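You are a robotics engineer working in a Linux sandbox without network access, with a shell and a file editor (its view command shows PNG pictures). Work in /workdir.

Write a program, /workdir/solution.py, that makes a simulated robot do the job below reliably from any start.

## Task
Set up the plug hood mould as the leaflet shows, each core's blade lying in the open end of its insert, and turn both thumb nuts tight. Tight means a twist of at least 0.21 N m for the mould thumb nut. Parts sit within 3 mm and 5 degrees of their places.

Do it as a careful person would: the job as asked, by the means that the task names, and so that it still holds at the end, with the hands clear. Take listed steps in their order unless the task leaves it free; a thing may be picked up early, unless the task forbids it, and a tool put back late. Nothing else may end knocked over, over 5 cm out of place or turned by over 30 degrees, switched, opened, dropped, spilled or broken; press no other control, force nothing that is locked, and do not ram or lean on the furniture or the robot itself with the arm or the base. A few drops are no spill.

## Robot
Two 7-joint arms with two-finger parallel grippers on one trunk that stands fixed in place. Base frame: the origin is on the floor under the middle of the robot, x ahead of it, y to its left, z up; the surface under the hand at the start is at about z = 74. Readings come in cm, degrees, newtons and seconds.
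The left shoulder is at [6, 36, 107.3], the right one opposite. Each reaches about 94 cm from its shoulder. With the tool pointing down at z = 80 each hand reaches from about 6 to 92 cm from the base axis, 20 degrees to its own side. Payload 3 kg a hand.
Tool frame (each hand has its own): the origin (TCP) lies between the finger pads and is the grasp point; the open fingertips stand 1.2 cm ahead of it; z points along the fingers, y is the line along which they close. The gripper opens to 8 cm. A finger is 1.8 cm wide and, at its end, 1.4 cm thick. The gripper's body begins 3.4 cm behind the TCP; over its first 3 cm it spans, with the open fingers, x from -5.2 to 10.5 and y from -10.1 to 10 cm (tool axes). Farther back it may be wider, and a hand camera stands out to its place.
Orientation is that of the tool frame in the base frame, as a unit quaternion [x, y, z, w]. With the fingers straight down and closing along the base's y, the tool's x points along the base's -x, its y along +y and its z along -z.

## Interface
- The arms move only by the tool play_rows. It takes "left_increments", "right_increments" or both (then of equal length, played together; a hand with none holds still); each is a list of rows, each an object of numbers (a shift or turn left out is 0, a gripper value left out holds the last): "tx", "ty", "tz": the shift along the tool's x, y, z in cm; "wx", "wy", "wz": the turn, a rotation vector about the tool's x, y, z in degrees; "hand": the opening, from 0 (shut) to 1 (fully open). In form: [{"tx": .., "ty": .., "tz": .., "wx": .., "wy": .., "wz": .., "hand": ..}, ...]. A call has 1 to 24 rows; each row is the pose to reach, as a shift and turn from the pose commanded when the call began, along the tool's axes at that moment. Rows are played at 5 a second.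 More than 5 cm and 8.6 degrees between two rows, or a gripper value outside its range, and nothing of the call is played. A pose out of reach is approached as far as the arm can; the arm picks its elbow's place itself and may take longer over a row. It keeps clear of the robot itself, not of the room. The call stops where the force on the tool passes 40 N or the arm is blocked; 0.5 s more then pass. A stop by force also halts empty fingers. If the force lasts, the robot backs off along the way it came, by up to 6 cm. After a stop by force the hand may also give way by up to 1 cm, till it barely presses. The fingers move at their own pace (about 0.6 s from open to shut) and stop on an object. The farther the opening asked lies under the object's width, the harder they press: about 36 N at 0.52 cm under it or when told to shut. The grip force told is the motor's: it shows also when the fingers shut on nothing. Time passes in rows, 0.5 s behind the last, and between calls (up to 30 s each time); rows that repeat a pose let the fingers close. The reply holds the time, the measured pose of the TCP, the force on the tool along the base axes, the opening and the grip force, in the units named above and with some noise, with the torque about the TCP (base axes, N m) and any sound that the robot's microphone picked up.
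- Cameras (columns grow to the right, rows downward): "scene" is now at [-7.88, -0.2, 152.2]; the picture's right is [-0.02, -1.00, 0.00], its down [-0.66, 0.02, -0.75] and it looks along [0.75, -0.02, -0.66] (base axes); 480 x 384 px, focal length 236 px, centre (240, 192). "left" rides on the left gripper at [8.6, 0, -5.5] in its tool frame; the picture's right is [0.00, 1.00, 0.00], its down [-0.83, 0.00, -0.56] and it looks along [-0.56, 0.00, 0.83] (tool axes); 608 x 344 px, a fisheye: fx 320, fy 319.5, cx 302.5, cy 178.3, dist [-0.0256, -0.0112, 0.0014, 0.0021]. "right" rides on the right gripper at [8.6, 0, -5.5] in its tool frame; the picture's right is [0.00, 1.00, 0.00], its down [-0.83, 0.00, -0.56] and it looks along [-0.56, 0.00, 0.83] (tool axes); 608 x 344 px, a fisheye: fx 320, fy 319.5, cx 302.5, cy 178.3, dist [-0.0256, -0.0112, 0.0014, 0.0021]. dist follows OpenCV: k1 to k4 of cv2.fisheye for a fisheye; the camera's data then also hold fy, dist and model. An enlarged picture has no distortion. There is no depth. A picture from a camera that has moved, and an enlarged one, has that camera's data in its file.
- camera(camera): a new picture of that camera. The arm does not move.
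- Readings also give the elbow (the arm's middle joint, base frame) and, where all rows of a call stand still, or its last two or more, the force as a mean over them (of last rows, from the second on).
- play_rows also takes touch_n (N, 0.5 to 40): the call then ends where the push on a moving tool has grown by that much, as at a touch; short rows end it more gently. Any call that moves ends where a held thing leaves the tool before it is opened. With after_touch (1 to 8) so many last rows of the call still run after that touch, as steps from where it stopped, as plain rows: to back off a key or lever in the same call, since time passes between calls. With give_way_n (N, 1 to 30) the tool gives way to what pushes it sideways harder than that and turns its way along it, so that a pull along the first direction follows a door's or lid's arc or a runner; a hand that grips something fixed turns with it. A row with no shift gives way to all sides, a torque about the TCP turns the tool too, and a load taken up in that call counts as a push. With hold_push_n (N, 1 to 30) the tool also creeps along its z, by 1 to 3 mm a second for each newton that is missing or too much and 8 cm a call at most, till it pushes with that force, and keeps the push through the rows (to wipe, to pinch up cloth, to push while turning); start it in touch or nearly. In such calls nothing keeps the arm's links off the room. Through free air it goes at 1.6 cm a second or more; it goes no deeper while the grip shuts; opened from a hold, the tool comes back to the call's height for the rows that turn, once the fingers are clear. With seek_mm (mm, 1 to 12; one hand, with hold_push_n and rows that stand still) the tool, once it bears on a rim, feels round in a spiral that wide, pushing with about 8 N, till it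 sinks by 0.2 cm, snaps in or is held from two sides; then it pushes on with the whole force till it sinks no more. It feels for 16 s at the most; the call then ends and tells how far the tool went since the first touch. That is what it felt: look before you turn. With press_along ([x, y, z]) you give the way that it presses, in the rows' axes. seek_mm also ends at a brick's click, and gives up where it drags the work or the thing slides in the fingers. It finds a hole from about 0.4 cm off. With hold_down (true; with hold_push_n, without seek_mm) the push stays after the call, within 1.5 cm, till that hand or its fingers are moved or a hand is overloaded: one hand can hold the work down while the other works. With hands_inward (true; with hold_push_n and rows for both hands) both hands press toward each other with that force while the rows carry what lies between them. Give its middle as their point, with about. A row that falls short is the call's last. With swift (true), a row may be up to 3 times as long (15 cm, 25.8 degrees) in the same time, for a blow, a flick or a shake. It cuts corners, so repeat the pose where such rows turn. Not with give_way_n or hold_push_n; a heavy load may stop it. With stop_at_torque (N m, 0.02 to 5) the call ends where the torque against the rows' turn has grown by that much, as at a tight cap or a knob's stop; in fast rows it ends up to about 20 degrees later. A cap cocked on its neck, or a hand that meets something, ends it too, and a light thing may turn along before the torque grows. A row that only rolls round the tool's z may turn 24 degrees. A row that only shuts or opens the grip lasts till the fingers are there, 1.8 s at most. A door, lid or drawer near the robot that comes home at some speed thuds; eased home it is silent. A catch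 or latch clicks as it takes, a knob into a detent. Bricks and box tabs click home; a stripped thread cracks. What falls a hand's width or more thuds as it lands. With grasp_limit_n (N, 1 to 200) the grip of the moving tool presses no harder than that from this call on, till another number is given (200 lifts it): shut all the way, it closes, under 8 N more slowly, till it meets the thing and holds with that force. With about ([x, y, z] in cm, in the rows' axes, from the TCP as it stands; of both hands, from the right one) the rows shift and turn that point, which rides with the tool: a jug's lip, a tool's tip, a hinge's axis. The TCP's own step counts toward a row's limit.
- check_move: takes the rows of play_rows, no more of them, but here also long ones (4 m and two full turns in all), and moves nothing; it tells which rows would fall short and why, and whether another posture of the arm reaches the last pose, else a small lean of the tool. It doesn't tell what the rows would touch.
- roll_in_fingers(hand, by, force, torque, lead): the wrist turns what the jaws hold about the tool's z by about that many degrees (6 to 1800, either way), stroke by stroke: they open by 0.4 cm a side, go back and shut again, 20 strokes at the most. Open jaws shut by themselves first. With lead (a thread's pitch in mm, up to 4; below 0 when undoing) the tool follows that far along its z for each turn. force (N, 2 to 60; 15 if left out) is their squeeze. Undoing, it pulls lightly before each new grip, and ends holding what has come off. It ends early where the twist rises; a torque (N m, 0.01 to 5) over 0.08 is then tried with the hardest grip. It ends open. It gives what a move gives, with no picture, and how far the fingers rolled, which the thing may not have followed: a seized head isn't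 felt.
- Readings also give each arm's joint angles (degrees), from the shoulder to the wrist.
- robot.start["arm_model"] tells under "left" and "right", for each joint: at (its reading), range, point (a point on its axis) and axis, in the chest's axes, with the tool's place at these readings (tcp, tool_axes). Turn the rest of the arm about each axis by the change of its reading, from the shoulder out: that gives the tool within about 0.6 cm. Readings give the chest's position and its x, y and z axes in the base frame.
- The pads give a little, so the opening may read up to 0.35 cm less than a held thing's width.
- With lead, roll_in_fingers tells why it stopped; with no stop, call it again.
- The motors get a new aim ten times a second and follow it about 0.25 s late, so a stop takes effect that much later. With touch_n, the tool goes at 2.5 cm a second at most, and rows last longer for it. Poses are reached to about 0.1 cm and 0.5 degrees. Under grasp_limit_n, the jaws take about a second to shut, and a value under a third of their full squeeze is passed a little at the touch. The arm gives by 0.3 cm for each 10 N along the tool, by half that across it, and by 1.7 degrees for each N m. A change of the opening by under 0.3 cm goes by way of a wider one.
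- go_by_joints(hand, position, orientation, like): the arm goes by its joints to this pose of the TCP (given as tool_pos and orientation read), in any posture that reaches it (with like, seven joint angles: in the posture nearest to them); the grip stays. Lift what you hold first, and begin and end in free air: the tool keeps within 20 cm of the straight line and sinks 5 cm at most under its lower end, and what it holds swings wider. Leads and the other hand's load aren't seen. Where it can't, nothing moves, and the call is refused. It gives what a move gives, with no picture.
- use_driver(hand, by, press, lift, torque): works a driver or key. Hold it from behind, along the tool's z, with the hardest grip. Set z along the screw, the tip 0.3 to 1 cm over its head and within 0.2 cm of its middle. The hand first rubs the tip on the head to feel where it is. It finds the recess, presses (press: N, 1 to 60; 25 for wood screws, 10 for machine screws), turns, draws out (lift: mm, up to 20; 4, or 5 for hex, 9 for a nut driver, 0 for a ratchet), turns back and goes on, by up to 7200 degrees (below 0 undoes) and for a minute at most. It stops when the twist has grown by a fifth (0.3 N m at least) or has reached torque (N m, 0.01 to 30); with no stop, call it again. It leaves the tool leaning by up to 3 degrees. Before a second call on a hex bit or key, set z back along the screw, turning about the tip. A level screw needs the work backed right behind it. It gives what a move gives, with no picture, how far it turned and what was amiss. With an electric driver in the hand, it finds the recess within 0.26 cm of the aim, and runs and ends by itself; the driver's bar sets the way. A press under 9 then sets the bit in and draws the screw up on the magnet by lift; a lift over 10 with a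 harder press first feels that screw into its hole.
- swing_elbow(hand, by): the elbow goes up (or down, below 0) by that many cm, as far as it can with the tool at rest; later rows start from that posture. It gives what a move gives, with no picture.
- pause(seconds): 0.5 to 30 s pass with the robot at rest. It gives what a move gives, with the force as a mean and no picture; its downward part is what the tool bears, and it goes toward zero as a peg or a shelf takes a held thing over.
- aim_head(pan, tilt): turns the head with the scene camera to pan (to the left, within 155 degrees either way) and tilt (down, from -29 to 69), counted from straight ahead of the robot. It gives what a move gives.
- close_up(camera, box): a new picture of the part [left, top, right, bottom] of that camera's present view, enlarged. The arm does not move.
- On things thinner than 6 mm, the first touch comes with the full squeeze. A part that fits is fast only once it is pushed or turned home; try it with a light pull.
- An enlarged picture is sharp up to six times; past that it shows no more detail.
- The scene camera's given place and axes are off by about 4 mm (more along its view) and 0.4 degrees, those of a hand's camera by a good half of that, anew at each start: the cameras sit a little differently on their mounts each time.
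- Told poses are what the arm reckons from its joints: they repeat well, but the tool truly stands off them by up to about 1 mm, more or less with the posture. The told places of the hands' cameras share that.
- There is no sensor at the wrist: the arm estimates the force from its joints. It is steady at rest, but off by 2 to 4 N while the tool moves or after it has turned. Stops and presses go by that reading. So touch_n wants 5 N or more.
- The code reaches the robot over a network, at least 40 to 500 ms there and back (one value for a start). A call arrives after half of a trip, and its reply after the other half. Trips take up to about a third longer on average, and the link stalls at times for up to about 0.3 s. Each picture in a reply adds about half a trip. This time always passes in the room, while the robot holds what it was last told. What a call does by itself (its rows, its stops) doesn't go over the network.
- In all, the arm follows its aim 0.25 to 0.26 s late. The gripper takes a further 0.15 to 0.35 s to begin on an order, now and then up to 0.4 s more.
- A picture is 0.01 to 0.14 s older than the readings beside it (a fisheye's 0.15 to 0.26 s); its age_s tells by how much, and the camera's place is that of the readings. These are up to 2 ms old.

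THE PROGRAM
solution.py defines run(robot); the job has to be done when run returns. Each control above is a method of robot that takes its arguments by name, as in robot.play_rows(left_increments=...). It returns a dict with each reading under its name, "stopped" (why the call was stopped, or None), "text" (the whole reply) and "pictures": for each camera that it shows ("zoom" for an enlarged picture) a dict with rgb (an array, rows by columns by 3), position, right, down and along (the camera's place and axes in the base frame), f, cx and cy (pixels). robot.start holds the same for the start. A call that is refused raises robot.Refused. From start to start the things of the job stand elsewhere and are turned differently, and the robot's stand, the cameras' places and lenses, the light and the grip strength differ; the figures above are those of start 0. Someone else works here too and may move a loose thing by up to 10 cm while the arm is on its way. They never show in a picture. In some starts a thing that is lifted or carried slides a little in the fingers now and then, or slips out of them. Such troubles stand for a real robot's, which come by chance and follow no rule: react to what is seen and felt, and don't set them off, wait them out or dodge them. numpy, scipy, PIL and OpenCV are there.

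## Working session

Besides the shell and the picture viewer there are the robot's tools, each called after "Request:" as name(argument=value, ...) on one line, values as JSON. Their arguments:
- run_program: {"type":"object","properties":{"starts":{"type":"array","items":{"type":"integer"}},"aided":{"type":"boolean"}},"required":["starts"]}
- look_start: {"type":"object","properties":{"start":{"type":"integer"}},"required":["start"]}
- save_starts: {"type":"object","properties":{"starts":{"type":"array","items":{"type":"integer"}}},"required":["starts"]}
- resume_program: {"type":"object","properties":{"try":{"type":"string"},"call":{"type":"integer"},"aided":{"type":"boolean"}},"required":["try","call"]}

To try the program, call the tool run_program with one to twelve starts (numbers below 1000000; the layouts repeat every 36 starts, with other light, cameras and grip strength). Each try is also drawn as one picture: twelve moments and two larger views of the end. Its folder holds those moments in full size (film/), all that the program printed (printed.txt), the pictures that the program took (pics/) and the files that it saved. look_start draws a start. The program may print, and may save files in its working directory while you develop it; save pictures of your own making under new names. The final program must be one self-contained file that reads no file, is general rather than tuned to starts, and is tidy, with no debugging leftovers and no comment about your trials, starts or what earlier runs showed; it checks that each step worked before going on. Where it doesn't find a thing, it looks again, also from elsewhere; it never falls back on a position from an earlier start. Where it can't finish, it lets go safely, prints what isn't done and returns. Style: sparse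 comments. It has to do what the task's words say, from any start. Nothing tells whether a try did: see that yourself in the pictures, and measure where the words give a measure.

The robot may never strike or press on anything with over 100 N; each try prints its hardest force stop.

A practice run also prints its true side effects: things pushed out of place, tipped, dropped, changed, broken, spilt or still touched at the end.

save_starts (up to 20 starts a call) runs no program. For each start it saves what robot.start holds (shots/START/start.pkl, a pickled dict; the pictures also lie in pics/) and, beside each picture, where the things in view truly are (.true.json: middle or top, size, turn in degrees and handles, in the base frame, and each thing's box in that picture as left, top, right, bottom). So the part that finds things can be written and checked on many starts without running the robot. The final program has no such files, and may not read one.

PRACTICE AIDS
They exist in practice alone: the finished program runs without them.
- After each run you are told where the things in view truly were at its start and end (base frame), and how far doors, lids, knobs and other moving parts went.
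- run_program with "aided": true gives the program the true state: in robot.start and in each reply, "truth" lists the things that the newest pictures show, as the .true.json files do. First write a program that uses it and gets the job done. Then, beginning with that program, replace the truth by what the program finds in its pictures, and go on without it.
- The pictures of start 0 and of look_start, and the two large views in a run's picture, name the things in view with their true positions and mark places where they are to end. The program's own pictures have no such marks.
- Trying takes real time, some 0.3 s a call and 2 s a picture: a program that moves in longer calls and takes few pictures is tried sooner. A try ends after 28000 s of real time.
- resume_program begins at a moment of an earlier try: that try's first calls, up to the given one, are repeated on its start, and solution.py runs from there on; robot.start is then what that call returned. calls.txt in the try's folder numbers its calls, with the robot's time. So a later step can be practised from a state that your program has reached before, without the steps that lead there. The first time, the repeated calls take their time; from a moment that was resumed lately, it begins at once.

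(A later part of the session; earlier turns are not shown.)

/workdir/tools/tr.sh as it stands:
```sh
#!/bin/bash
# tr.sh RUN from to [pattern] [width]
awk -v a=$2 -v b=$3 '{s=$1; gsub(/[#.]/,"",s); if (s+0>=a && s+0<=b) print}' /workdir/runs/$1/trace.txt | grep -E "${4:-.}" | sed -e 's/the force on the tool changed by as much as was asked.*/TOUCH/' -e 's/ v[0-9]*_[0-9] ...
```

Request:
resume_program(try="033_start265", call=321, aided=true)

```text
start 265: the program ran to its end; ended at 3420 s after 683 calls; force stops 0; side effects: none; picture: runs/035_start265/film.png
truly, at the start (base frame, cm): brass cavity insert middle [66.4, 12.1, 75.0], turned -76.0 degrees; wide core pin middle [80.0, -19.2, 75.6], turned -174.0 degrees; copper cavity insert middle [66.4, 16.6, 75.0], turned -94.0 degrees; slim core pin middle [47.4, -7.9, 75.6], turned 88.0 degrees; copper cavity insert middle [50.0, 2.2, 75.0], turned -105.0 degrees; slim core pin middle [63.3, -35.6, 75.6], turned -68.0 degrees; brass cavity insert middle [59.3, 5.5, 75.0], turned -88.0 degrees; wide core pin middle [88.3, -37.0, 75.6], turned 59.0 degrees; guide pin middle [50.0, -11.5, 76.1], turned 115.0 degrees; guide pin middle [81.3, -5.9, 76.1], turned -11.0 degrees; mould top plate middle [74.0, -11.2, 74.8], turned -91.0 degrees; sprue bush middle [51.2, -24.6, 75.2], turned -178.0 degrees; mould thumb nut middle [83.6, 21.5, 74.8], turned 51.0 degrees; mould thumb nut middle [80.9, 0.4, 74.8], turned -148.0 degrees; guide rod middle [72.5, -43.9, 84.2], turned -90.0 degrees; mould bolster middle [63.0, -11.0, 77.6], turned -90.0 degrees
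truly, at the end (base frame, cm): brass cavity insert middle [64.3, -5.6, 76.4], turned -90.0 degrees; wide core pin middle [62.3, -16.4, 76.9], turned -91.0 degrees; copper cavity insert middle [64.3, -9.1, 76.4], turned -90.0 degrees; slim core pin middle [62.2, -9.2, 77.0], turned -90.0 degrees; copper cavity insert middle [64.3, -12.8, 76.4], turned -90.0 degrees; slim core pin middle [62.2, -12.8, 77.0], turned -91.0 degrees; brass cavity insert middle [64.3, -16.3, 76.4], turned -90.0 degrees; wide core pin middle [62.2, -5.6, 77.0], turned -90.0 degrees; guide pin middle [64.3, -19.2, 77.5], turned 48.0 degrees; guide pin middle [64.3, -2.8, 77.5], turned 58.0 degrees; mould top plate middle [62.8, -16.4, 79.7], turned 89.0 degrees; sprue bush middle [51.2, -24.6, 75.2], turned -178.0 degrees; mould thumb nut middle [45.0, -5.0, 74.8], turned 36.0 degrees; mould thumb nut middle [80.9, 0.4, 74.8], turned -148.0 degrees; nylon spacer middle [60.0, -49.5, 78.3], turned -90.0 degrees; nylon spacer middle [60.0, -43.9, 78.3], turned -90.0 degrees
#31 top plate: no top plate is in sight
#56 top plate: no top plate is within reach
#71 top plate: the top plate is not where it was seen
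#87 top plate: the top plate is not where it was seen
#127 top plate: the top plate is not where it was seen
#171 top plate: TEST 0.7
#233 top plate: the top plate is not where it was seen
#266 top plate: the top plate is not where it was seen
#296 top plate: the top plate is not where it was seen
#317 top plate: TEST -3.4
#342 top plate: TEST -1.1
#483 top plate: no good grip on the top plate is found
#511 top plate: no good grip on the top plate is found
#550 top plate: no good grip on the top plate is found
#569 top plate: no good grip on the top plate is found
#592 top plate: no good grip on the top plate is found
#614 top plate: no good grip on the top plate is found
#651 top plate: no good grip on the top plate is found
#679 top plate: no good grip on the top plate is found
#683 Not done: top plate
#683 END calls 683 cpu 1081 real 3000
```

```bash
cd /workdir; tools/tr.sh 035_start265 0 520 "inspect|plan|search|TEST|draw_near| seat " 330 | sed -e 's/top plate/P/g' -e 's/Move(//' -e 's/ w0.2 hc0.0 open0.2\/0.2//' -e 's/ P@0.0//' | awk '{if ($2=="inspect") {sub(/P\[[^>]*->/,"->")}; print}' | grep -v draw_near | cut -c1-165 | awk '$2!="inspect" || /None|WRONG/' | awk '{k=$2 $7 $8; c=substr($1,2); if (k!=p || c-q>6) print; p=k; q=c}'
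```

```text
#40 plan P[96.56 29.97 76.22] h-84 t90 s0.69 e54.8 {WRONG 27.56 41.07 0.22 h0 T47} -> None (2.7s) 
#56 plan P[96.56 29.97 76.22] h-84 t90 s0.69 e54.8 {WRONG 27.56 41.07 0.22 h0 T47} -> None (3.2s) 
#66 plan P[ 69.18 -11.17  75.92] h-1 t44 s0.91 e54.5 {0.18 -0.07 -0.08 h0 T47} -> right c10.85 pick y-0 l0 end y-0 l0 PUSH sl0 at[ 0.36 15.62  0.27]) (1.5s) 
#69 inspect right -> P[68.34 -8.53 76.15] h-4 t56 s0.47 e20.5 {WRONG -0.66 2.57 0.15 h0 T47} (1.8s) 
#69 plan P[68.34 -8.53 76.15] h-4 t56 s0.47 e20.5 {WRONG -0.66 2.57 0.15 h0 T47} -> right c10.53 pick y-0 l0 end y-0 l0 PUSH sl0 at[  1.8  -15.56   0.99]) (1.4s) 
#71 inspect right -> None (2.1s) 
#85 inspect right -> P[ 68.47 -11.85  76.28] h178 t115 s0.68 e31.2 {WRONG -0.53 -0.75 0.28 h0 T47} (1.9s) 
#85 search P [ 62.96 -11.03  77.6 ] -> True (8.0s) 
#85 plan P[ 68.47 -11.85  76.28] h178 t115 s0.68 e31.2 {WRONG -0.53 -0.75 0.28 h0 T47} -> right c10.87 pick y-0 l0 end y-0 l0 PUSH sl0 at[-1.14 15.63  0.63]) (1.3s) 
#87 inspect right -> None (1.7s) 
#97 plan P[ 67.53 -10.67  77.53] h0 t44 s0.90 e54.2 {WRONG -1.47 0.43 1.53 h0 T47} -> right c8.01 pick y-0 l0 end y-0 l0 PUSH sl0 at[ 1.75 14.86  1.47]) (17.8s) 
#100 inspect right -> P[ 68.88 -11.12  76.22] h179 t129 s0.52 e39.6 {WRONG -0.12 -0.02 0.22 h0 T47} (2.3s) 
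#100 plan P[ 68.88 -11.12  76.22] h179 t129 s0.52 e39.6 {WRONG -0.12 -0.02 0.22 h0 T47} -> left c10.89 pick y-0 l0 end y-0 l0 PUSH sl0 at[-0.69 15.62  1.54]) (1.3s) 
#105 inspect left -> P[68.48 -8.39 76.16] h1 t54 s0.62 e40.9 {WRONG -0.52 2.71 0.16 h0 T47} (1.8s) 
#105 plan P[68.48 -8.39 76.16] h1 t54 s0.62 e40.9 {WRONG -0.52 2.71 0.16 h0 T47} -> right c10.51 pick y-0 l0 end y-0 l0 PUSH sl0 at[  1.16 -15.62   0.88]) (1.3s) 
#110 inspect right -> P[ 66.94 -11.09  78.45] h3 t51 s0.51 e23.5 {WRONG -2.06 0.01 2.45 h0 T47} (1.9s) 
#110 plan P[ 66.94 -11.09  78.45] h3 t51 s0.51 e23.5 {WRONG -2.06 0.01 2.45 h0 T47} -> left c6.75 pick y-0 l15 end y-0 l15 PUSH sl0 at[ 1.15 15.58  0.11]) (18.9s) 
#122 plan P[ 66.95 -15.12  78.45] h3 t51 s0.00 e0.0 {WRONG -2.65 -1.12 2.55 h0 T38} -> right c5.94 pick y180 l15 end y180 l15 PUSH sl0 at[  0.17 -15.63   0.41]) (17.
#127 inspect right -> None (2.5s) 
#140 search P [ 62.96 -11.03  77.6 ] -> True (8.1s) 
#140 plan P[ 69.42 -14.06  75.91] h0 t38 s0.83 e44.2 {-0.18 -0.06 0.01 h0 T38} -> right c9.91 pick y-90 l15 end y-90 l15 PUSH sl0 at[ -3.43 -10.89  -2.54]) (1.1s) 
#143 inspect right -> P[ 69.57 -11.38  75.92] h-1 t38 s0.78 e46.1 {WRONG -0.03 2.62 0.02 h0 T38} (2.1s) 
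#143 plan P[ 69.57 -11.38  75.92] h-1 t38 s0.78 e46.1 {WRONG -0.03 2.62 0.02 h0 T38} -> right c10.81 pick y-0 l0 end y-0 l0 PUSH sl0 at[ 0.24 15.63  0.43]) (1.5s) 
#145 inspect right -> P[ 66.69 -14.72  78.44] h-10 t53 s0.58 e25.8 {WRONG -2.91 -0.72 2.54 h0 T38} (1.9s) 
#145 plan P[ 66.69 -14.72  78.44] h-10 t53 s0.58 e25.8 {WRONG -2.91 -0.72 2.54 h0 T38} -> right c4.90 pick y-0 l30 end y-0 l30 PUSH sl0 at[  2.78 -15.26  -0.16]) (17
#147 plan P[ 69.61 -14.03  75.82] h0 t37 s0.76 e44.8 {0.01 -0.03 -0.08 h0 T38} -> right c10.00 pick y-90 l15 end y-90 l15 PUSH sl0 at[ -3.5  -10.9   -2.45]) (1.5s) 
#157 plan P[ 72.5  -13.39  75.82] h12 t37 s0.00 e0.0 {WRONG 0.20 0.31 1.02 h0 T0} -> right c9.96 pick y90 l15 end y90 l15 PUSH sl0 at[ -3.3  -10.22  -2.3 ]) (4.6s) 
#161 plan P[ 72.21 -13.78  74.85] h11 t0 s0.89 e47.2 {-0.09 -0.08 0.05 h-1 T0} -> right c2.07 w4.4 hc0.1 open5.2/5.6 pick y101 l0 end y90 l0 SEAT sl0 at[0.  0.  1.3]
Setback with the P: TEST 0.7
#184 search P [ 64.91 -11.28  85.68] -> True (8.9s) 
#184 plan P[ 70.15 -10.79  74.82] h178 t180 s0.77 e57.5 {-0.15 -0.09 0.02 h0 T180} -> right c10.98 pick y-0 l0 end y-0 l0 PUSH sl0 at[  0.3  -14.59   0.44]) (1.6s) 
#194 plan P[70.44 -7.59 74.75] h178 t180 s0.00 e0.0 {0.24 0.01 -0.05 h0 T180} -> right c9.73 pick y90 l0 end y90 l0 PUSH sl0 at[ 4.29 10.79  0.36]) (1.6s) 
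#197 inspect right -> P[66.95 -8.95 78.74] h-170 t98 s0.50 e15.3 {WRONG -3.25 -1.35 3.94 h0 T180} (2.1s) 
#197 plan P[66.95 -8.95 78.74] h-170 t98 s0.50 e15.3 {WRONG -3.25 -1.35 3.94 h0 T180} -> left c6.45 pick y-0 l15 end y-0 l15 PUSH sl0 at[-1.54 15.57  1.39]) (19.6s) 
#202 plan P[69.88 -7.28 74.86] h-179 t178 s0.57 e31.2 {-0.32 0.32 0.06 h0 T180} -> right c9.55 pick y90 l0 end y90 l0 PUSH sl0 at[ 4.22 10.99  0.42]) (1.4s) 
#207 inspect right -> P[69.99 -7.77 74.62] h-2 t0 s0.77 e29.4 {WRONG -0.21 -0.17 -0.18 h-1 T180} (2.0s) 
#207 plan P[69.99 -7.77 74.62] h-2 t0 s0.77 e29.4 {WRONG -0.21 -0.17 -0.18 h-1 T180} -> right c9.84 pick y90 l0 end y90 l0 PUSH sl0 at[-4.27 10.8   1.4 ]) (1.4s) 
#215 plan P[72.93 -8.31 74.62] h-14 t0 s0.00 e0.0 {WRONG 2.73 -0.71 -0.18 h-13 T180} -> right c1.99 w4.4 hc0.1 open5.8/5.6 pick y76 l0 end y90 l0 SEAT sl0 at[0.  0. 
#217 inspect right -> P[72.82 -8.09 74.8 ] h164 t180 s0.67 e52.9 {WRONG 2.62 -0.49 -0.00 h0 T180} (0.7s) 
#217 plan P[72.82 -8.09 74.8 ] h164 t180 s0.67 e52.9 {WRONG 2.62 -0.49 -0.00 h0 T180} -> right c7.52 w4.4 hc0.6 open5.8/5.6 pick y74 l15 end y90 l68 SHIFT sl0 at[0. 
#230 plan P[ 42.95 -25.02  86.52] h-180 t97 s0.00 e0.0 {WRONG -0.05 7.88 11.72 h0 T180} -> right c7.00 w4.4 hc0.1 open6.6/5.6 pick y90 l60 end y90 l38 SHIFT sl0 at[0
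#233 inspect right -> None (0.5s) 
#242 plan P[ 42.7  -32.79  74.82] h0 t0 s0.52 e39.2 {WRONG -0.30 0.11 0.02 h0 T180} -> right c1.94 w4.4 hc0.1 open6.6/5.6 pick y90 l0 end y90 l0 SEAT sl0 at[0.  0.  
#244 plan P[ 42.91 -32.9   74.82] h180 t180 s0.70 e56.0 {-0.09 -0.00 0.02 h0 T180} -> right c7.06 w4.4 hc0.7 open6.6/5.6 pick y90 l38 end y90 l52 SHIFT sl0 at[-0.  -
#258 plan P[ 42.95 -25.02  86.52] h180 t90 s0.00 e0.0 {-0.05 0.08 0.02 h0 T90} -> right c6.88 w4.4 hc0.1 open6.6/5.6 pick y90 l68 end y90 l23 SHIFT sl0 at[-0.  -0.2 
#261 inspect right -> P[ 39.78 -26.88  76.22] h140 t90 s0.52 e19.3 {WRONG -3.22 -1.78 -10.28 h0 T90} (0.4s) 
#261 plan P[ 39.78 -26.88  76.22] h140 t90 s0.52 e19.3 {WRONG -3.22 -1.78 -10.28 h0 T90} -> left c3.96 w8.0 hc0.0 open8.0/8.0 pick y15 l0 end y15 l0 PUSH sl0 at[-1.0
#266 inspect left -> None (0.4s) 
#294 inspect right -> P[ 63.76 -39.12  74.71] h-91 t0 s0.46 e24.2 {WRONG 21.96 -0.32 -0.09 h-85 T0} (0.6s) 
#294 search P [ 64.91 -11.28  85.68] -> True (42.3s) 
#294 plan P[ 63.76 -39.12  74.71] h-91 t0 s0.46 e24.2 {WRONG 21.96 -0.32 -0.09 h-85 T0} -> right c5.49 w4.4 hc1.2 open6.6/5.6 pick y-1 l0 end y-1 l0 DRAG sl0 at[ -0.
#296 inspect right -> None (0.6s) 
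#305 plan P[ 41.78 -38.86  74.82] h-6 t0 s0.62 e50.4 {-0.02 -0.06 0.02 h0 T0} -> right c1.96 w4.4 hc0.1 open6.6/5.6 pick y84 l0 end y90 l0 SEAT sl0 at[0.  0.  1.3]) 
Setback with the P: TEST -3.4
#331 search P [ 60.9  -15.19  83.85] -> True (6.7s) 
#331 plan P[ 60.95 -15.2   79.43] h-2 t5 s0.86 e66.4 {-0.05 0.00 0.03 h-1 T1} -> right c1.50 w4.4 hc0.1 open6.6/5.6 pick y88 l5 end y90 l0 SEAT sl0 at[0.  0.  1.3]) 
#334 plan P[ 60.91 -15.26  79.47] h-2 t1 s0.77 e34.8 {-0.09 -0.06 0.07 h-1 T1} -> right c1.24 w4.4 hc0.1 open6.6/5.6 pick y88 l1 end y90 l0 SEAT sl0 at[0.  0.  1.3])
Setback with the P: TEST -1.1
#355 search P [ 63.14 -12.48  84.47] -> True (6.7s) 
#355 plan P[ 62.75 -12.44  79.81] h-0 t87 s0.75 e48.3 {-0.15 -0.04 0.11 h0 T87} -> right c6.76 pick y-0 l0 end y-0 l0 PUSH sl0 at[ -0.94 -15.62   0.62]) (6.1s) 
#357 plan P[ 62.8  -12.54  79.93] h11 t88 s0.58 e35.4 {-0.10 -0.14 0.23 h0 T87} -> right c6.70 pick y180 l0 end y180 l0 PUSH sl0 at[ -1.15 -15.61   0.49]) (6.3s) 
#361 plan P[ 63.01 -12.42  79.83] h1 t88 s0.55 e45.3 {0.11 -0.02 0.13 h0 T87} -> right c7.09 pick y12 l0 end y12 l0 PUSH sl0 at[ -0.98 -15.62   0.65]) (6.3s) 
#364 plan P[ 62.83 -12.43  79.9 ] h4 t88 s0.60 e35.0 {-0.07 -0.03 0.20 h0 T87} -> right c6.89 pick y180 l0 end y180 l0 PUSH sl0 at[ -1.04 -15.61   0.53]) (6.3s) 
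#374 plan P[62.8  -8.48 79.9 ] h4 t88 s0.00 e0.0 {-0.10 -0.08 0.20 h0 T87} -> right c6.21 pick y180 l15 end y180 l15 PUSH sl0 at[-0.74 15.62  1.  ]) (6.5s) 
#376 plan P[62.82 -8.41 80.  ] h-10 t87 s0.56 e47.3 {-0.08 -0.01 0.30 h0 T87} -> right c6.05 pick y-0 l15 end y-0 l15 PUSH sl0 at[-1.01 15.61  1.  ]) (6.3s) 
#380 plan P[62.6  -8.34 79.84] h-7 t88 s0.73 e41.0 {-0.30 0.06 0.14 h0 T87} -> left c6.17 pick y-0 l0 end y-0 l0 PUSH sl0 at[-1.09 15.61  0.82]) (6.1s) 
#386 plan P[62.75 -8.45 79.87] h-3 t87 s0.68 e41.2 {-0.15 -0.05 0.17 h0 T87} -> right c6.24 pick y180 l15 end y180 l15 PUSH sl0 at[-0.82 15.61  0.7 ]) (6.6s) 
#398 plan P[ 62.87 -12.36  79.87] h-3 t87 s0.00 e0.0 {-0.03 0.04 0.17 h0 T87} -> right c6.99 pick y12 l0 end y12 l0 PUSH sl0 at[ -0.94 -15.62   0.84]) (6.6s) 
#401 plan P[ 62.85 -12.48  79.93] h4 t88 s0.60 e34.3 {-0.05 -0.08 0.23 h0 T87} -> right c6.84 pick y-168 l0 end y-168 l0 PUSH sl0 at[ -1.03 -15.61   0.56]) (6.4s) 
#404 plan P[ 62.84 -12.38  79.7 ] h-4 t86 s0.48 e31.6 {-0.06 0.02 -0.00 h0 T87} -> right c7.17 pick y12 l15 end y12 l15 PUSH sl0 at[ -0.72 -15.62   0.56]) (6.3s) 
#407 plan P[ 62.84 -12.45  79.89] h-0 t88 s0.67 e37.2 {-0.06 -0.05 0.19 h0 T87} -> right c6.90 pick y-168 l0 end y-168 l0 PUSH sl0 at[ -0.95 -15.62   0.55]) (6.4s) 
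#417 plan P[62.8  -8.45 79.89] h-0 t88 s0.00 e0.0 {-0.10 -0.15 0.19 h0 T87} -> right c6.28 pick y180 l15 end y180 l15 PUSH sl0 at[-0.75 15.62  0.99]) (6.8s) 
#419 plan P[62.84 -8.29 79.99] h-15 t87 s0.57 e48.1 {-0.06 0.01 0.29 h0 T87} -> right c5.94 pick y-0 l15 end y-0 l15 PUSH sl0 at[-1.16 15.6   1.03]) (6.5s) 
#423 plan P[62.59 -8.22 79.84] h-6 t88 s0.74 e41.1 {-0.31 0.08 0.14 h0 T87} -> left c6.09 pick y-0 l0 end y-0 l0 PUSH sl0 at[-1.05 15.61  0.81]) (6.3s) 
#429 plan P[62.75 -8.36 79.85] h-3 t88 s0.68 e40.8 {-0.15 -0.06 0.15 h0 T87} -> right c6.24 pick y180 l15 end y180 l15 PUSH sl0 at[-0.81 15.62  0.69]) (6.7s) 
#441 plan P[ 62.76 -12.49  79.85] h-3 t88 s0.00 e0.0 {-0.14 0.01 0.15 h0 T87} -> right c6.69 pick y-0 l0 end y-0 l0 PUSH sl0 at[ -0.94 -15.62   0.84]) (6.2s) 
#444 plan P[ 62.86 -12.53  79.9 ] h5 t88 s0.58 e34.6 {-0.04 -0.03 0.20 h0 T87} -> right c6.92 pick y-168 l0 end y-168 l0 PUSH sl0 at[ -1.06 -15.61   0.58]) (6.5s) 
#447 plan P[ 62.9  -12.49  79.75] h-5 t86 s0.53 e37.5 {-0.00 0.01 0.05 h0 T87} -> right c7.16 pick y12 l15 end y12 l15 PUSH sl0 at[ -0.72 -15.62   0.58]) (6.8s) 
#450 plan P[ 62.83 -12.56  79.92] h0 t88 s0.66 e36.3 {-0.07 -0.06 0.22 h0 T87} -> right c6.80 pick y-168 l0 end y-168 l0 PUSH sl0 at[ -0.95 -15.62   0.59]) (6.0s) 
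#460 plan P[62.89 -8.54 79.92] h0 t88 s0.00 e0.0 {-0.01 -0.14 0.22 h0 T87} -> right c6.30 pick y180 l15 end y180 l15 PUSH sl0 at[-0.75 15.62  0.97]) (6.5s) 
#462 plan P[62.88 -8.35 80.03] h-18 t87 s0.56 e47.7 {-0.02 0.05 0.33 h0 T87} -> right c5.91 pick y-0 l15 end y-0 l15 PUSH sl0 at[-1.18 15.6   1.01]) (6.3s) 
#465 plan P[62.58 -8.24 79.8 ] h-6 t88 s0.72 e39.8 {-0.32 0.16 0.10 h0 T87} -> left c6.10 pick y-0 l0 end y-0 l0 PUSH sl0 at[-1.06 15.61  0.76]) (5.9s) 
#471 plan P[62.76 -8.38 79.84] h-4 t87 s0.69 e41.6 {-0.14 0.02 0.14 h0 T87} -> right c6.24 pick y180 l15 end y180 l15 PUSH sl0 at[-0.82 15.61  0.66]) (5.9s) 
#501 search P [62.74  3.03 85.14] -> True (11.0s) 
#501 plan P[ 62.66 -12.45  79.97] h-5 t87 s0.68 e44.8 {-0.24 -0.05 0.27 h0 T87} -> right c6.31 pick y-0 l0 end y-0 l0 PUSH sl0 at[ -0.93 -15.62   0.68]) (5.6s) 
#503 plan P[ 62.85 -12.51  79.91] h9 t88 s0.59 e36.3 {-0.05 -0.11 0.21 h0 T87} -> right c6.93 pick y12 l0 end y12 l0 PUSH sl0 at[ -1.12 -15.61   0.53]) (5.9s) 
```

```bash
cd /workdir; wc -l src/*.py; cat tools/build.sh; cat src/a_head.py src/b_shape.py
```

```text
    90 src/a_head.py
   233 src/b_shape.py
   253 src/c_vision.py
   173 src/d_find.py
   217 src/e_arm.py
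   439 src/f_plan.py
   339 src/g_job.py
   293 src/h_run.py
   162 src/z_dev.py
  2199 total
#!/bin/bash
# build.sh            -> clean solution.py (note(...) statements stripped)
# build.sh dev [state.pkl]  -> with logging; optional saved state to resume from
cd /workdir && python3 - "$@" <<'P'
import sys,glob,ast,re
src=''.join(open(f).read() for f in sorted(glob.glob('src/[a-y]_*.py')))
if len(sys.argv)>1:
    st=sys.argv[2] if len(sys.argv)>2 else None
    if st:
        import pickle,os,numpy as np
        D=pickle.load(open(st,'rb')); S=pickle.load(open(os.path.dirname(st)+'/log.pkl','rb'))[0]; S.pop('truth',None)
        for q in S['pictures'].values(): q['rgb']=np.zeros(q['rgb'].shape[:2]+(0,),np.uint8)
        D['start']=S
    src+='RESUME=%r\nRESUME_CALL=%d\n'%(pickle.dumps(D) if st else None,int(re.findall(r'state_(\d+)',st)[0]) if st else 0)+open('src/z_dev.py').read()
else:
    drop=set()
    for n in ast.walk(ast.parse(src)):
        if isinstance(n,ast.Expr) and isinstance(n.value,ast.Call) and getattr(n.value.func,'id','')=='note': drop|=set(range(n.lineno,n.end_lineno+1))
    src='\n'.join(l for i,l in enumerate(src.split('\n'),1) if i not in drop).rstrip()+'\n'
compile(src,'solution.py','exec'); open('solution.py','w').write(src); print(len(src.split('\n')),'lines')
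P
"""Sets up the plug hood mould. Lengths are in cm, poses are 4x4 matrices in the base frame."""
import itertools
from collections import Counter, namedtuple

import cv2
import numpy as np
from scipy.optimize import least_squares
from scipy.spatial import ConvexHull, KDTree
from scipy.spatial.transform import Rotation

UP = np.array([0.0, 0.0, 1.0])
BENCH_HEIGHT = 74.0


class Setback(Exception):
    """A step did not work out."""


# ---------------------------------------------------------------- poses

def shift(x=0.0, y=0.0, z=0.0):
    pose = np.eye(4)
    pose[:3, 3] = x, y, z
    return pose


def turn(axis, degrees):
    c, s = np.cos(np.radians(degrees)), np.sin(np.radians(degrees))
    i, j = {"x": (1, 2), "y": (2, 0), "z": (0, 1)}[axis]
    pose = np.eye(4)
    pose[i, i], pose[i, j], pose[j, i], pose[j, j] = c, -s, s, c
    return pose


def twist(step):
    pose = shift(*step[:3])
    pose[:3, :3] = cv2.Rodrigues(np.array(step[3:], float))[0]
    return pose


def untwist(pose):
    return np.r_[pose[:3, 3], Rotation.from_matrix(pose[:3, :3]).as_rotvec()]


def inverse(pose):
    out = np.eye(4)
    out[:3, :3] = pose[:3, :3].T
    out[:3, 3] = -pose[:3, 3] @ pose[:3, :3]
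    return out


def carry(pose, points):
    return np.asarray(points, float) @ pose[:3, :3].T + pose[:3, 3]


def heading(pose):
    return np.degrees(np.arctan2(pose[1, 0], pose[0, 0]))


def wrap(degrees):
    return (degrees + 180) % 360 - 180


def unit(vectors):
    return vectors / (np.linalg.norm(vectors, axis=-1, keepdims=True) + 1e-12)


def angle_between(a, b):
    return np.degrees(np.arccos(np.clip(unit(a) @ unit(b), -1, 1)))


def separation(a, b):
    """The distance and the angle between two poses."""
    step = untwist(inverse(a) @ b)
    return np.linalg.norm(step[:3]), np.degrees(np.linalg.norm(step[3:]))


def swing(a, b):
    """The least rotation vector that turns direction a into b."""
    return unit(np.cross(a, b)) * np.radians(angle_between(a, b))


def about(point, motion):
    return shift(*point) @ motion @ shift(*-np.asarray(point))


def grid(*axes):
    return np.stack(np.meshgrid(*axes, indexing="ij"), -1).reshape(-1, len(axes)).astype(float)


# ---------------------------------------------------------------- shapes

class Shape:
    """Convex solids, and the edges of them that a camera may see."""

    def __init__(self, spacing=0.16):
        self.spacing = spacing
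        self.solids, self.cones, self.sights = [], [], {}
        self.corners = self.points = self.tangents = self.skin = np.zeros((0, 3))
        self.fine = np.zeros(0, bool)

    def _add(self, points, tangents, fine):
        self.points = np.vstack([self.points, points])
        self.tangents = np.vstack([self.tangents, tangents])
        self.fine = np.r_[self.fine, np.full(len(points), fine)]

    def _along(self, a, b):
        a, b = np.asarray(a, float), np.asarray(b, float)
        n = max(1, int(round(np.linalg.norm(b - a) / self.spacing)) - 1)
        return a + np.outer(np.arange(1, n + 1) / (n + 1), b - a), np.tile(unit(b - a), (n, 1))

    def line(self, *corners, fine=False):
        for a, b in zip(corners, corners[1:]):
            self._add(*self._along(a, b), fine)
        return self

    def frame(self, x0, x1, y0, y1, z, fine=False):
        return self.line((x0, y0, z), (x1, y0, z), (x1, y1, z), (x0, y1, z), (x0, y0, z), fine=fine)

    def ring(self, radius, z, at=(0, 0)):
        a = np.linspace(0, 2 * np.pi, max(12, int(2 * np.pi * radius / self.spacing)), endpoint=False)
        self._add(np.c_[at[0] + radius * np.cos(a), at[1] + radius * np.sin(a), z + 0 * a],
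                  np.c_[-np.sin(a), np.cos(a), 0 * a], False)
        return self

    def solid(self, corners):
        corners = np.array(list(corners), float)
        planes = np.unique(ConvexHull(corners).equations.round(6), axis=0)
        self.solids.append((planes[:, :3], -planes[:, 3], corners.min(0), corners.max(0)))
        self.corners = np.vstack([self.corners, corners])
        self.middle = (self.corners.min(0) + self.corners.max(0)) / 2
        self.radius = np.linalg.norm(self.corners - self.middle, axis=1).max()
        return self

    def box(self, x0, x1, y0, y1, z0, z1, edges=True, bevel=0.0):
        self.solid(itertools.product((x0, x1), (y0, y1), (z0, z1)))
        if edges:
            x0, y0, z0, x1, y1, z1 = x0 + bevel, y0 + bevel, z0 + bevel, x1 - bevel, y1 - bevel, z1 - bevel
            self.frame(x0, x1, y0, y1, z0).frame(x0, x1, y0, y1, z1)
            for x, y in itertools.product((x0, x1), (y0, y1)):
                self.line((x, y, z0), (x, y, z1))
        return self

    def cone(self, r0, r1, z0, z1, at=(0, 0), rims=(True, True)):
        a = np.linspace(0, 2 * np.pi, 20, endpoint=False)
        ends = (r0, z0), (r1, z1)
        self.solid(np.vstack([np.c_[at[0] + r * np.cos(a), at[1] + r * np.sin(a), z + 0 * a] for r, z in ends]))
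        self.cones.append((r0, r1, z0, z1, at))
        for shown, (r, z) in zip(rims, ends):
            if shown:
                self.ring(r, z, at)
        return self

    def coloured(self, x0, x1, y0, y1, z0, z1):
        """Marks the region whose colour tells the kind."""
        self.skin = grid(np.linspace(x0, x1, 3), np.linspace(y0, y1, 3), np.linspace(z0, z1, 3))
        return self

    def hides(self, points, eye, grow=-0.04):
        hidden = np.zeros(len(points), bool)
        for normals, offsets, _, _ in self.solids:
            rate = (eye - points) @ normals.T + 1e-12
            t = (offsets + grow - points @ normals.T) / rate
            hidden |= np.where(rate < 0, t, 0).max(1) < np.minimum(np.where(rate > 0, t, 1).min(1), 1)
        return hidden

    def gap(self, points, limit):
        """The least distance from the points, up to limit; below 0 inside."""
        for normals, offsets, low, high in self.solids:
            near = points[((points > low - limit) & (points < high + limit)).all(1)]
            if len(near):
                outside = np.linalg.norm(np.maximum(np.maximum(low - near, near - high), 0), axis=1)
                faces = (near @ normals.T - offsets).max(1)
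                limit = min(limit, np.where(outside > 0, np.maximum(outside, faces), faces).min())
        return limit

    def outline(self, eye):
        """Edge points in sight from eye (shape frame), their tangents, and which of them are fine detail."""
        points, tangents = [self.points], [self.tangents]
        for r0, r1, z0, z1, at in self.cones:
            dx, dy = eye[0] - at[0], eye[1] - at[1]
            ratio = (r0 + (r1 - r0) * (eye[2] - z0) / (z1 - z0)) / (np.hypot(dx, dy) + 1e-9)
            for side in (1, -1) if abs(ratio) < 1 else ():
                a = np.arctan2(dy, dx) + side * np.arccos(ratio)
                p, t = self._along(*[(at[0] + r * np.cos(a), at[1] + r * np.sin(a), z) for r, z in ((r0, z0), (r1, z1))])
                points.append(p)
                tangents.append(t)
        points, tangents = np.vstack(points), np.vstack(tangents)
        fine = np.r_[self.fine, np.zeros(len(points) - len(self.fine), bool)]
        keep = ~self.hides(points, eye) & (np.abs((unit(eye - points) * tangents).sum(1)) < 0.96)
        return points[keep], tangents[keep], fine[keep]

    def sketch(self, eye):
        """A thinned outline for searching, kept for like directions of view."""
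        way = eye - self.middle
        key = (*np.round(6 * unit(way)).astype(int), np.linalg.norm(way) > 45)
        if key not in self.sights:
            points, tangents, fine = self.outline(eye)
            some = np.flatnonzero(~fine)
            some = some[np.linspace(0, len(some) - 1, min(len(some), int(36 + 8 * self.radius))).astype(int)]
            self.sights[key] = points[some], tangents[some]
        return self.sights[key]


ROW_X, SOCKET_X, SLAB_TOP, FLOOR, SPACER_TOP, STUD_TOP = 1.3, -2.6, 2.37, 1.4, 3.77, 7.2
POCKET_Y, PIN_Y, STUD_Y, PLATE_TOP, THREAD_PITCH = (1.8, 5.4), 8.2, 10.8, 5.0, 0.125


def insert_shape(cavity, notch, floor):
    s = Shape().box(-2, 2, -1.2, 1.2, 0, floor, False).frame(-1.97, 1.97, -1.17, 1.17, 0.03)
    s.box(1, 2, -1.2, 1.2, 0, 1.83, False).box(-2, -1.6, -1.2, 1.2, 0, 1.73, False)
    for k in (-1, 1):
        s.box(-2, 2, k * cavity, k * 1.2, 0, 2, False).box(1, 2, k * 0.17, k * 1.2, 0, 2, False)
        s.line((-1.97, k * notch, 1.97), (-1.97, k * 1.17, 1.97), (1.97, k * 1.17, 1.97), (1.97, k * notch, 1.97))
        s.line((1.97, k * notch, 2), (1.97, k * 0.17, 2), (1, k * 0.17, 2), (1, k * cavity, 2), (-1.6, k * cavity, 2),
               (-1.6, k * notch, 2), (-2, k * notch, 2), fine=True)
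        for x in (-1.97, 1.97):
            s.line((x, k * 1.17, 0), (x, k * 1.17, 2))
    s.frame(-1.6, 1, -cavity, cavity, floor, True).frame(-2, -1.6, -notch, notch, 1.73, True)
    return s.coloured(-1.5, 1.5, -0.8, 0.8, 1.5, 1.9)


def core_shape(blade):
    s = Shape().box(-0.8, 0.8, -0.8, 0.8, 0, 3.2, bevel=0.025).box(0.8, 4.4, -blade, blade, 1.75, 2.23, bevel=0.015)
    return s.coloured(-0.45, 0.45, -0.45, 0.45, 0.8, 2.8)


def plate_shape():
    s = Shape(0.3).box(-2.2, 2.2, -12.5, 12.5, 0.4, 1.6, bevel=0.025).ring(0.74, 1.58)
    s.box(-2, 2, -6.6, 6.6, 0, 0.4, False)
    for k, z in itertools.product((-1, 1), (0.42, 1.58)):
        s.ring(0.67, z, (0, k * PIN_Y)).ring(0.51, z, (0, k * STUD_Y))
    for k, pocket, rib in itertools.product((-1, 1), POCKET_Y, (-1.2, -0.9, 0.9, 1.2)):
        s.line((-2, k * pocket + rib, 0), (2, k * pocket + rib, 0))
    return s.coloured(-1.5, 1.5, -10, 6, 1.2, 1.6)


def bolster_shape():
    s = Shape(0.3).box(-4.5, 4.5, -12.5, 12.5, 0, 2.4, bevel=0.025)
    for k in (-1, 1):
        for y in POCKET_Y:
            s.frame(ROW_X - 2.06, ROW_X + 2.06, k * y - 1.26, k * y + 1.26, SLAB_TOP)
            s.frame(SOCKET_X - 0.86, SOCKET_X + 0.86, k * y - 0.86, k * y + 0.86, SLAB_TOP)
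        stud = ROW_X, k * STUD_Y
        s.ring(0.64, SLAB_TOP, (ROW_X, k * PIN_Y)).cone(1.1, 1.1, 2.4, SPACER_TOP, stud)
        s.cone(0.4, 0.4, SPACER_TOP, STUD_TOP - 0.05, stud, (False, False)).ring(0.31, STUD_TOP, stud)
    return s.coloured(-4.1, -3.8, -11, 11, 2.3, 2.4)


def rack_shape():
    s = Shape(0.5).box(-13, 13, -5.1, 5.1, 0, 3)
    s.cone(0.85, 0.85, 3, 13, (10, 0), (True, False)).cone(1.35, 1.35, 13, 24, (10, 0), (False, False))
    for y in (-2.8, 2.8):
        s.cone(1.05, 1.05, 3, 5.6, (-10, y)).cone(0.95, 0.95, 3, 7, (-4, y)).cone(0.6, 0.6, 3, 20, (2.5, y))
    return s


SHAPES = {
    "brass insert": insert_shape(0.8, 0.63, 1.4),
    "copper insert": insert_shape(0.53, 0.4, 1.6),
    "wide core": core_shape(0.58),
    "slim core": core_shape(0.33),
    "guide pin": Shape().cone(0.54, 0.6, 0, 0.1, rims=(True, False)).cone(0.6, 0.6, 0.1, 3.55, rims=(False, False))
    .cone(0.6, 0.39, 3.55, 4.2, rims=(False, True)).coloured(-0.2, 0.2, -0.2, 0.2, 1.5, 3.8),
    "top plate": plate_shape(),
    "sprue bush": Shape().cone(0.68, 0.68, 0, 1.1, rims=(True, False)).cone(1.39, 1.39, 1.1, 2.45)
    .ring(0.66, 2.5).ring(0.29, 2.5).coloured(-0.8, 0.8, -0.8, 0.8, 1.4, 2),
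    "thumb nut": Shape().cone(0.79, 0.79, 0, 0.53).cone(1.5, 1.5, 0.53, 1.57)
    .ring(0.46, 1.6).ring(0.46, 0).coloured(-0.85, 0.85, -0.85, 0.85, 1.2, 1.5),
    "bolster": bolster_shape(),
    "pin block": Shape(0.3).box(-5, 5, -3, 3, 0, 1.8).ring(0.7, 1.8, (2.8, 0)).ring(0.7, 1.8, (-2.8, 0)),
    "bush block": Shape(0.3).box(-2.5, 2.5, -2.5, 2.5, 0, 1.6).ring(0.75, 1.6),
    "rack": rack_shape(),
    "press": Shape(0.5).box(-7.5, 7.5, -11, 11, 0, 1.6).box(4.5, 7.1, -2.5, 2.5, 1.6, 20).cone(0.4, 0.4, 20, 23, (5.6, 0))
    .cone(1, 1, 1.6, 5.2, (1.5, 4.4)).cone(1, 1, 1.6, 5.2, (1.5, -4.4)),
    "leaflet": Shape(0.6).solid((x, y, z) for x, z in ((0, 0), (14.9, 25.8), (15.5, 0)) for y in (-21, 21))
    .line((7, -21, 12.15), (0, -21, 0), (0, 21, 0), (7, 21, 12.15)),
}
PARTS = {"brass insert": 2, "copper insert": 2, "wide core": 2, "slim core": 2, "guide pin": 2, "top plate": 1,
         "sprue bush": 1, "thumb nut": 2}
ROUND = ("guide pin", "sprue bush", "thumb nut")

# The ways in which each part can come to rest; upright comes first.
INSERT_RESTS = [("x", 0), ("x", 90), ("x", -90), ("x", 180), ("y", 90), ("y", -90)]
CORE_RESTS = [("x", 0), ("y", 26), ("x", 90), ("x", -90), ("y", -90), ("y", 180), ("y", 165)]
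RESTS = {"brass insert": INSERT_RESTS, "copper insert": INSERT_RESTS, "wide core": CORE_RESTS, "slim core": CORE_RESTS,
         "guide pin": [("y", 0), ("y", 90), ("y", 180)], "sprue bush": [("y", 0), ("y", 90), ("y", 57), ("y", 180)],
         "thumb nut": [("y", 0), ("y", 180), ("y", 90)], "top plate": [("y", tilt) for tilt in (0, 90, -90, 180)]}
DECKS = {"bolster": 2.4, "top plate": 1.6, "pin block": 1.8, "bush block": 1.6, "rack": 3}  # tops that a part may land on


class Thing:
    def __init__(self, kind, pose, score=0.0):
        self.kind, self.pose, self.shape = kind, pose, SHAPES[kind]
        self.score, self.evidence, self.middle = score, 0.0, carry(pose, self.shape.middle)
        corners = carry(pose, self.shape.corners)
        self.low, self.high = corners.min(0), corners.max(0)

    @property
    def tilt(self):
        return angle_between(self.pose[:3, 2], UP)

    @property
    def outline(self):
        return carry(self.pose, np.vstack([self.shape.corners, self.shape.points]))

    def gap(self, points, limit):
        near = points[np.linalg.norm(points - self.middle, axis=1) < self.shape.radius + max(limit, 0)]
        return self.shape.gap(carry(inverse(self.pose), near), limit) if len(near) else limit

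    def hides(self, points, eye, grow):
        back = inverse(self.pose)
        return self.shape.hides(carry(back, points), carry(back, eye), grow)


def resting(kind, attitude):
    """The pose with that attitude in which the thing's middle is over the origin and it rests on z = 0."""
    shape, pose = SHAPES[kind], attitude.copy()
    pose[:3, 3] = 0
    x, y, _ = carry(pose, shape.middle)
    return shift(-x, -y, -carry(pose, shape.corners)[:, 2].min()) @ pose
```

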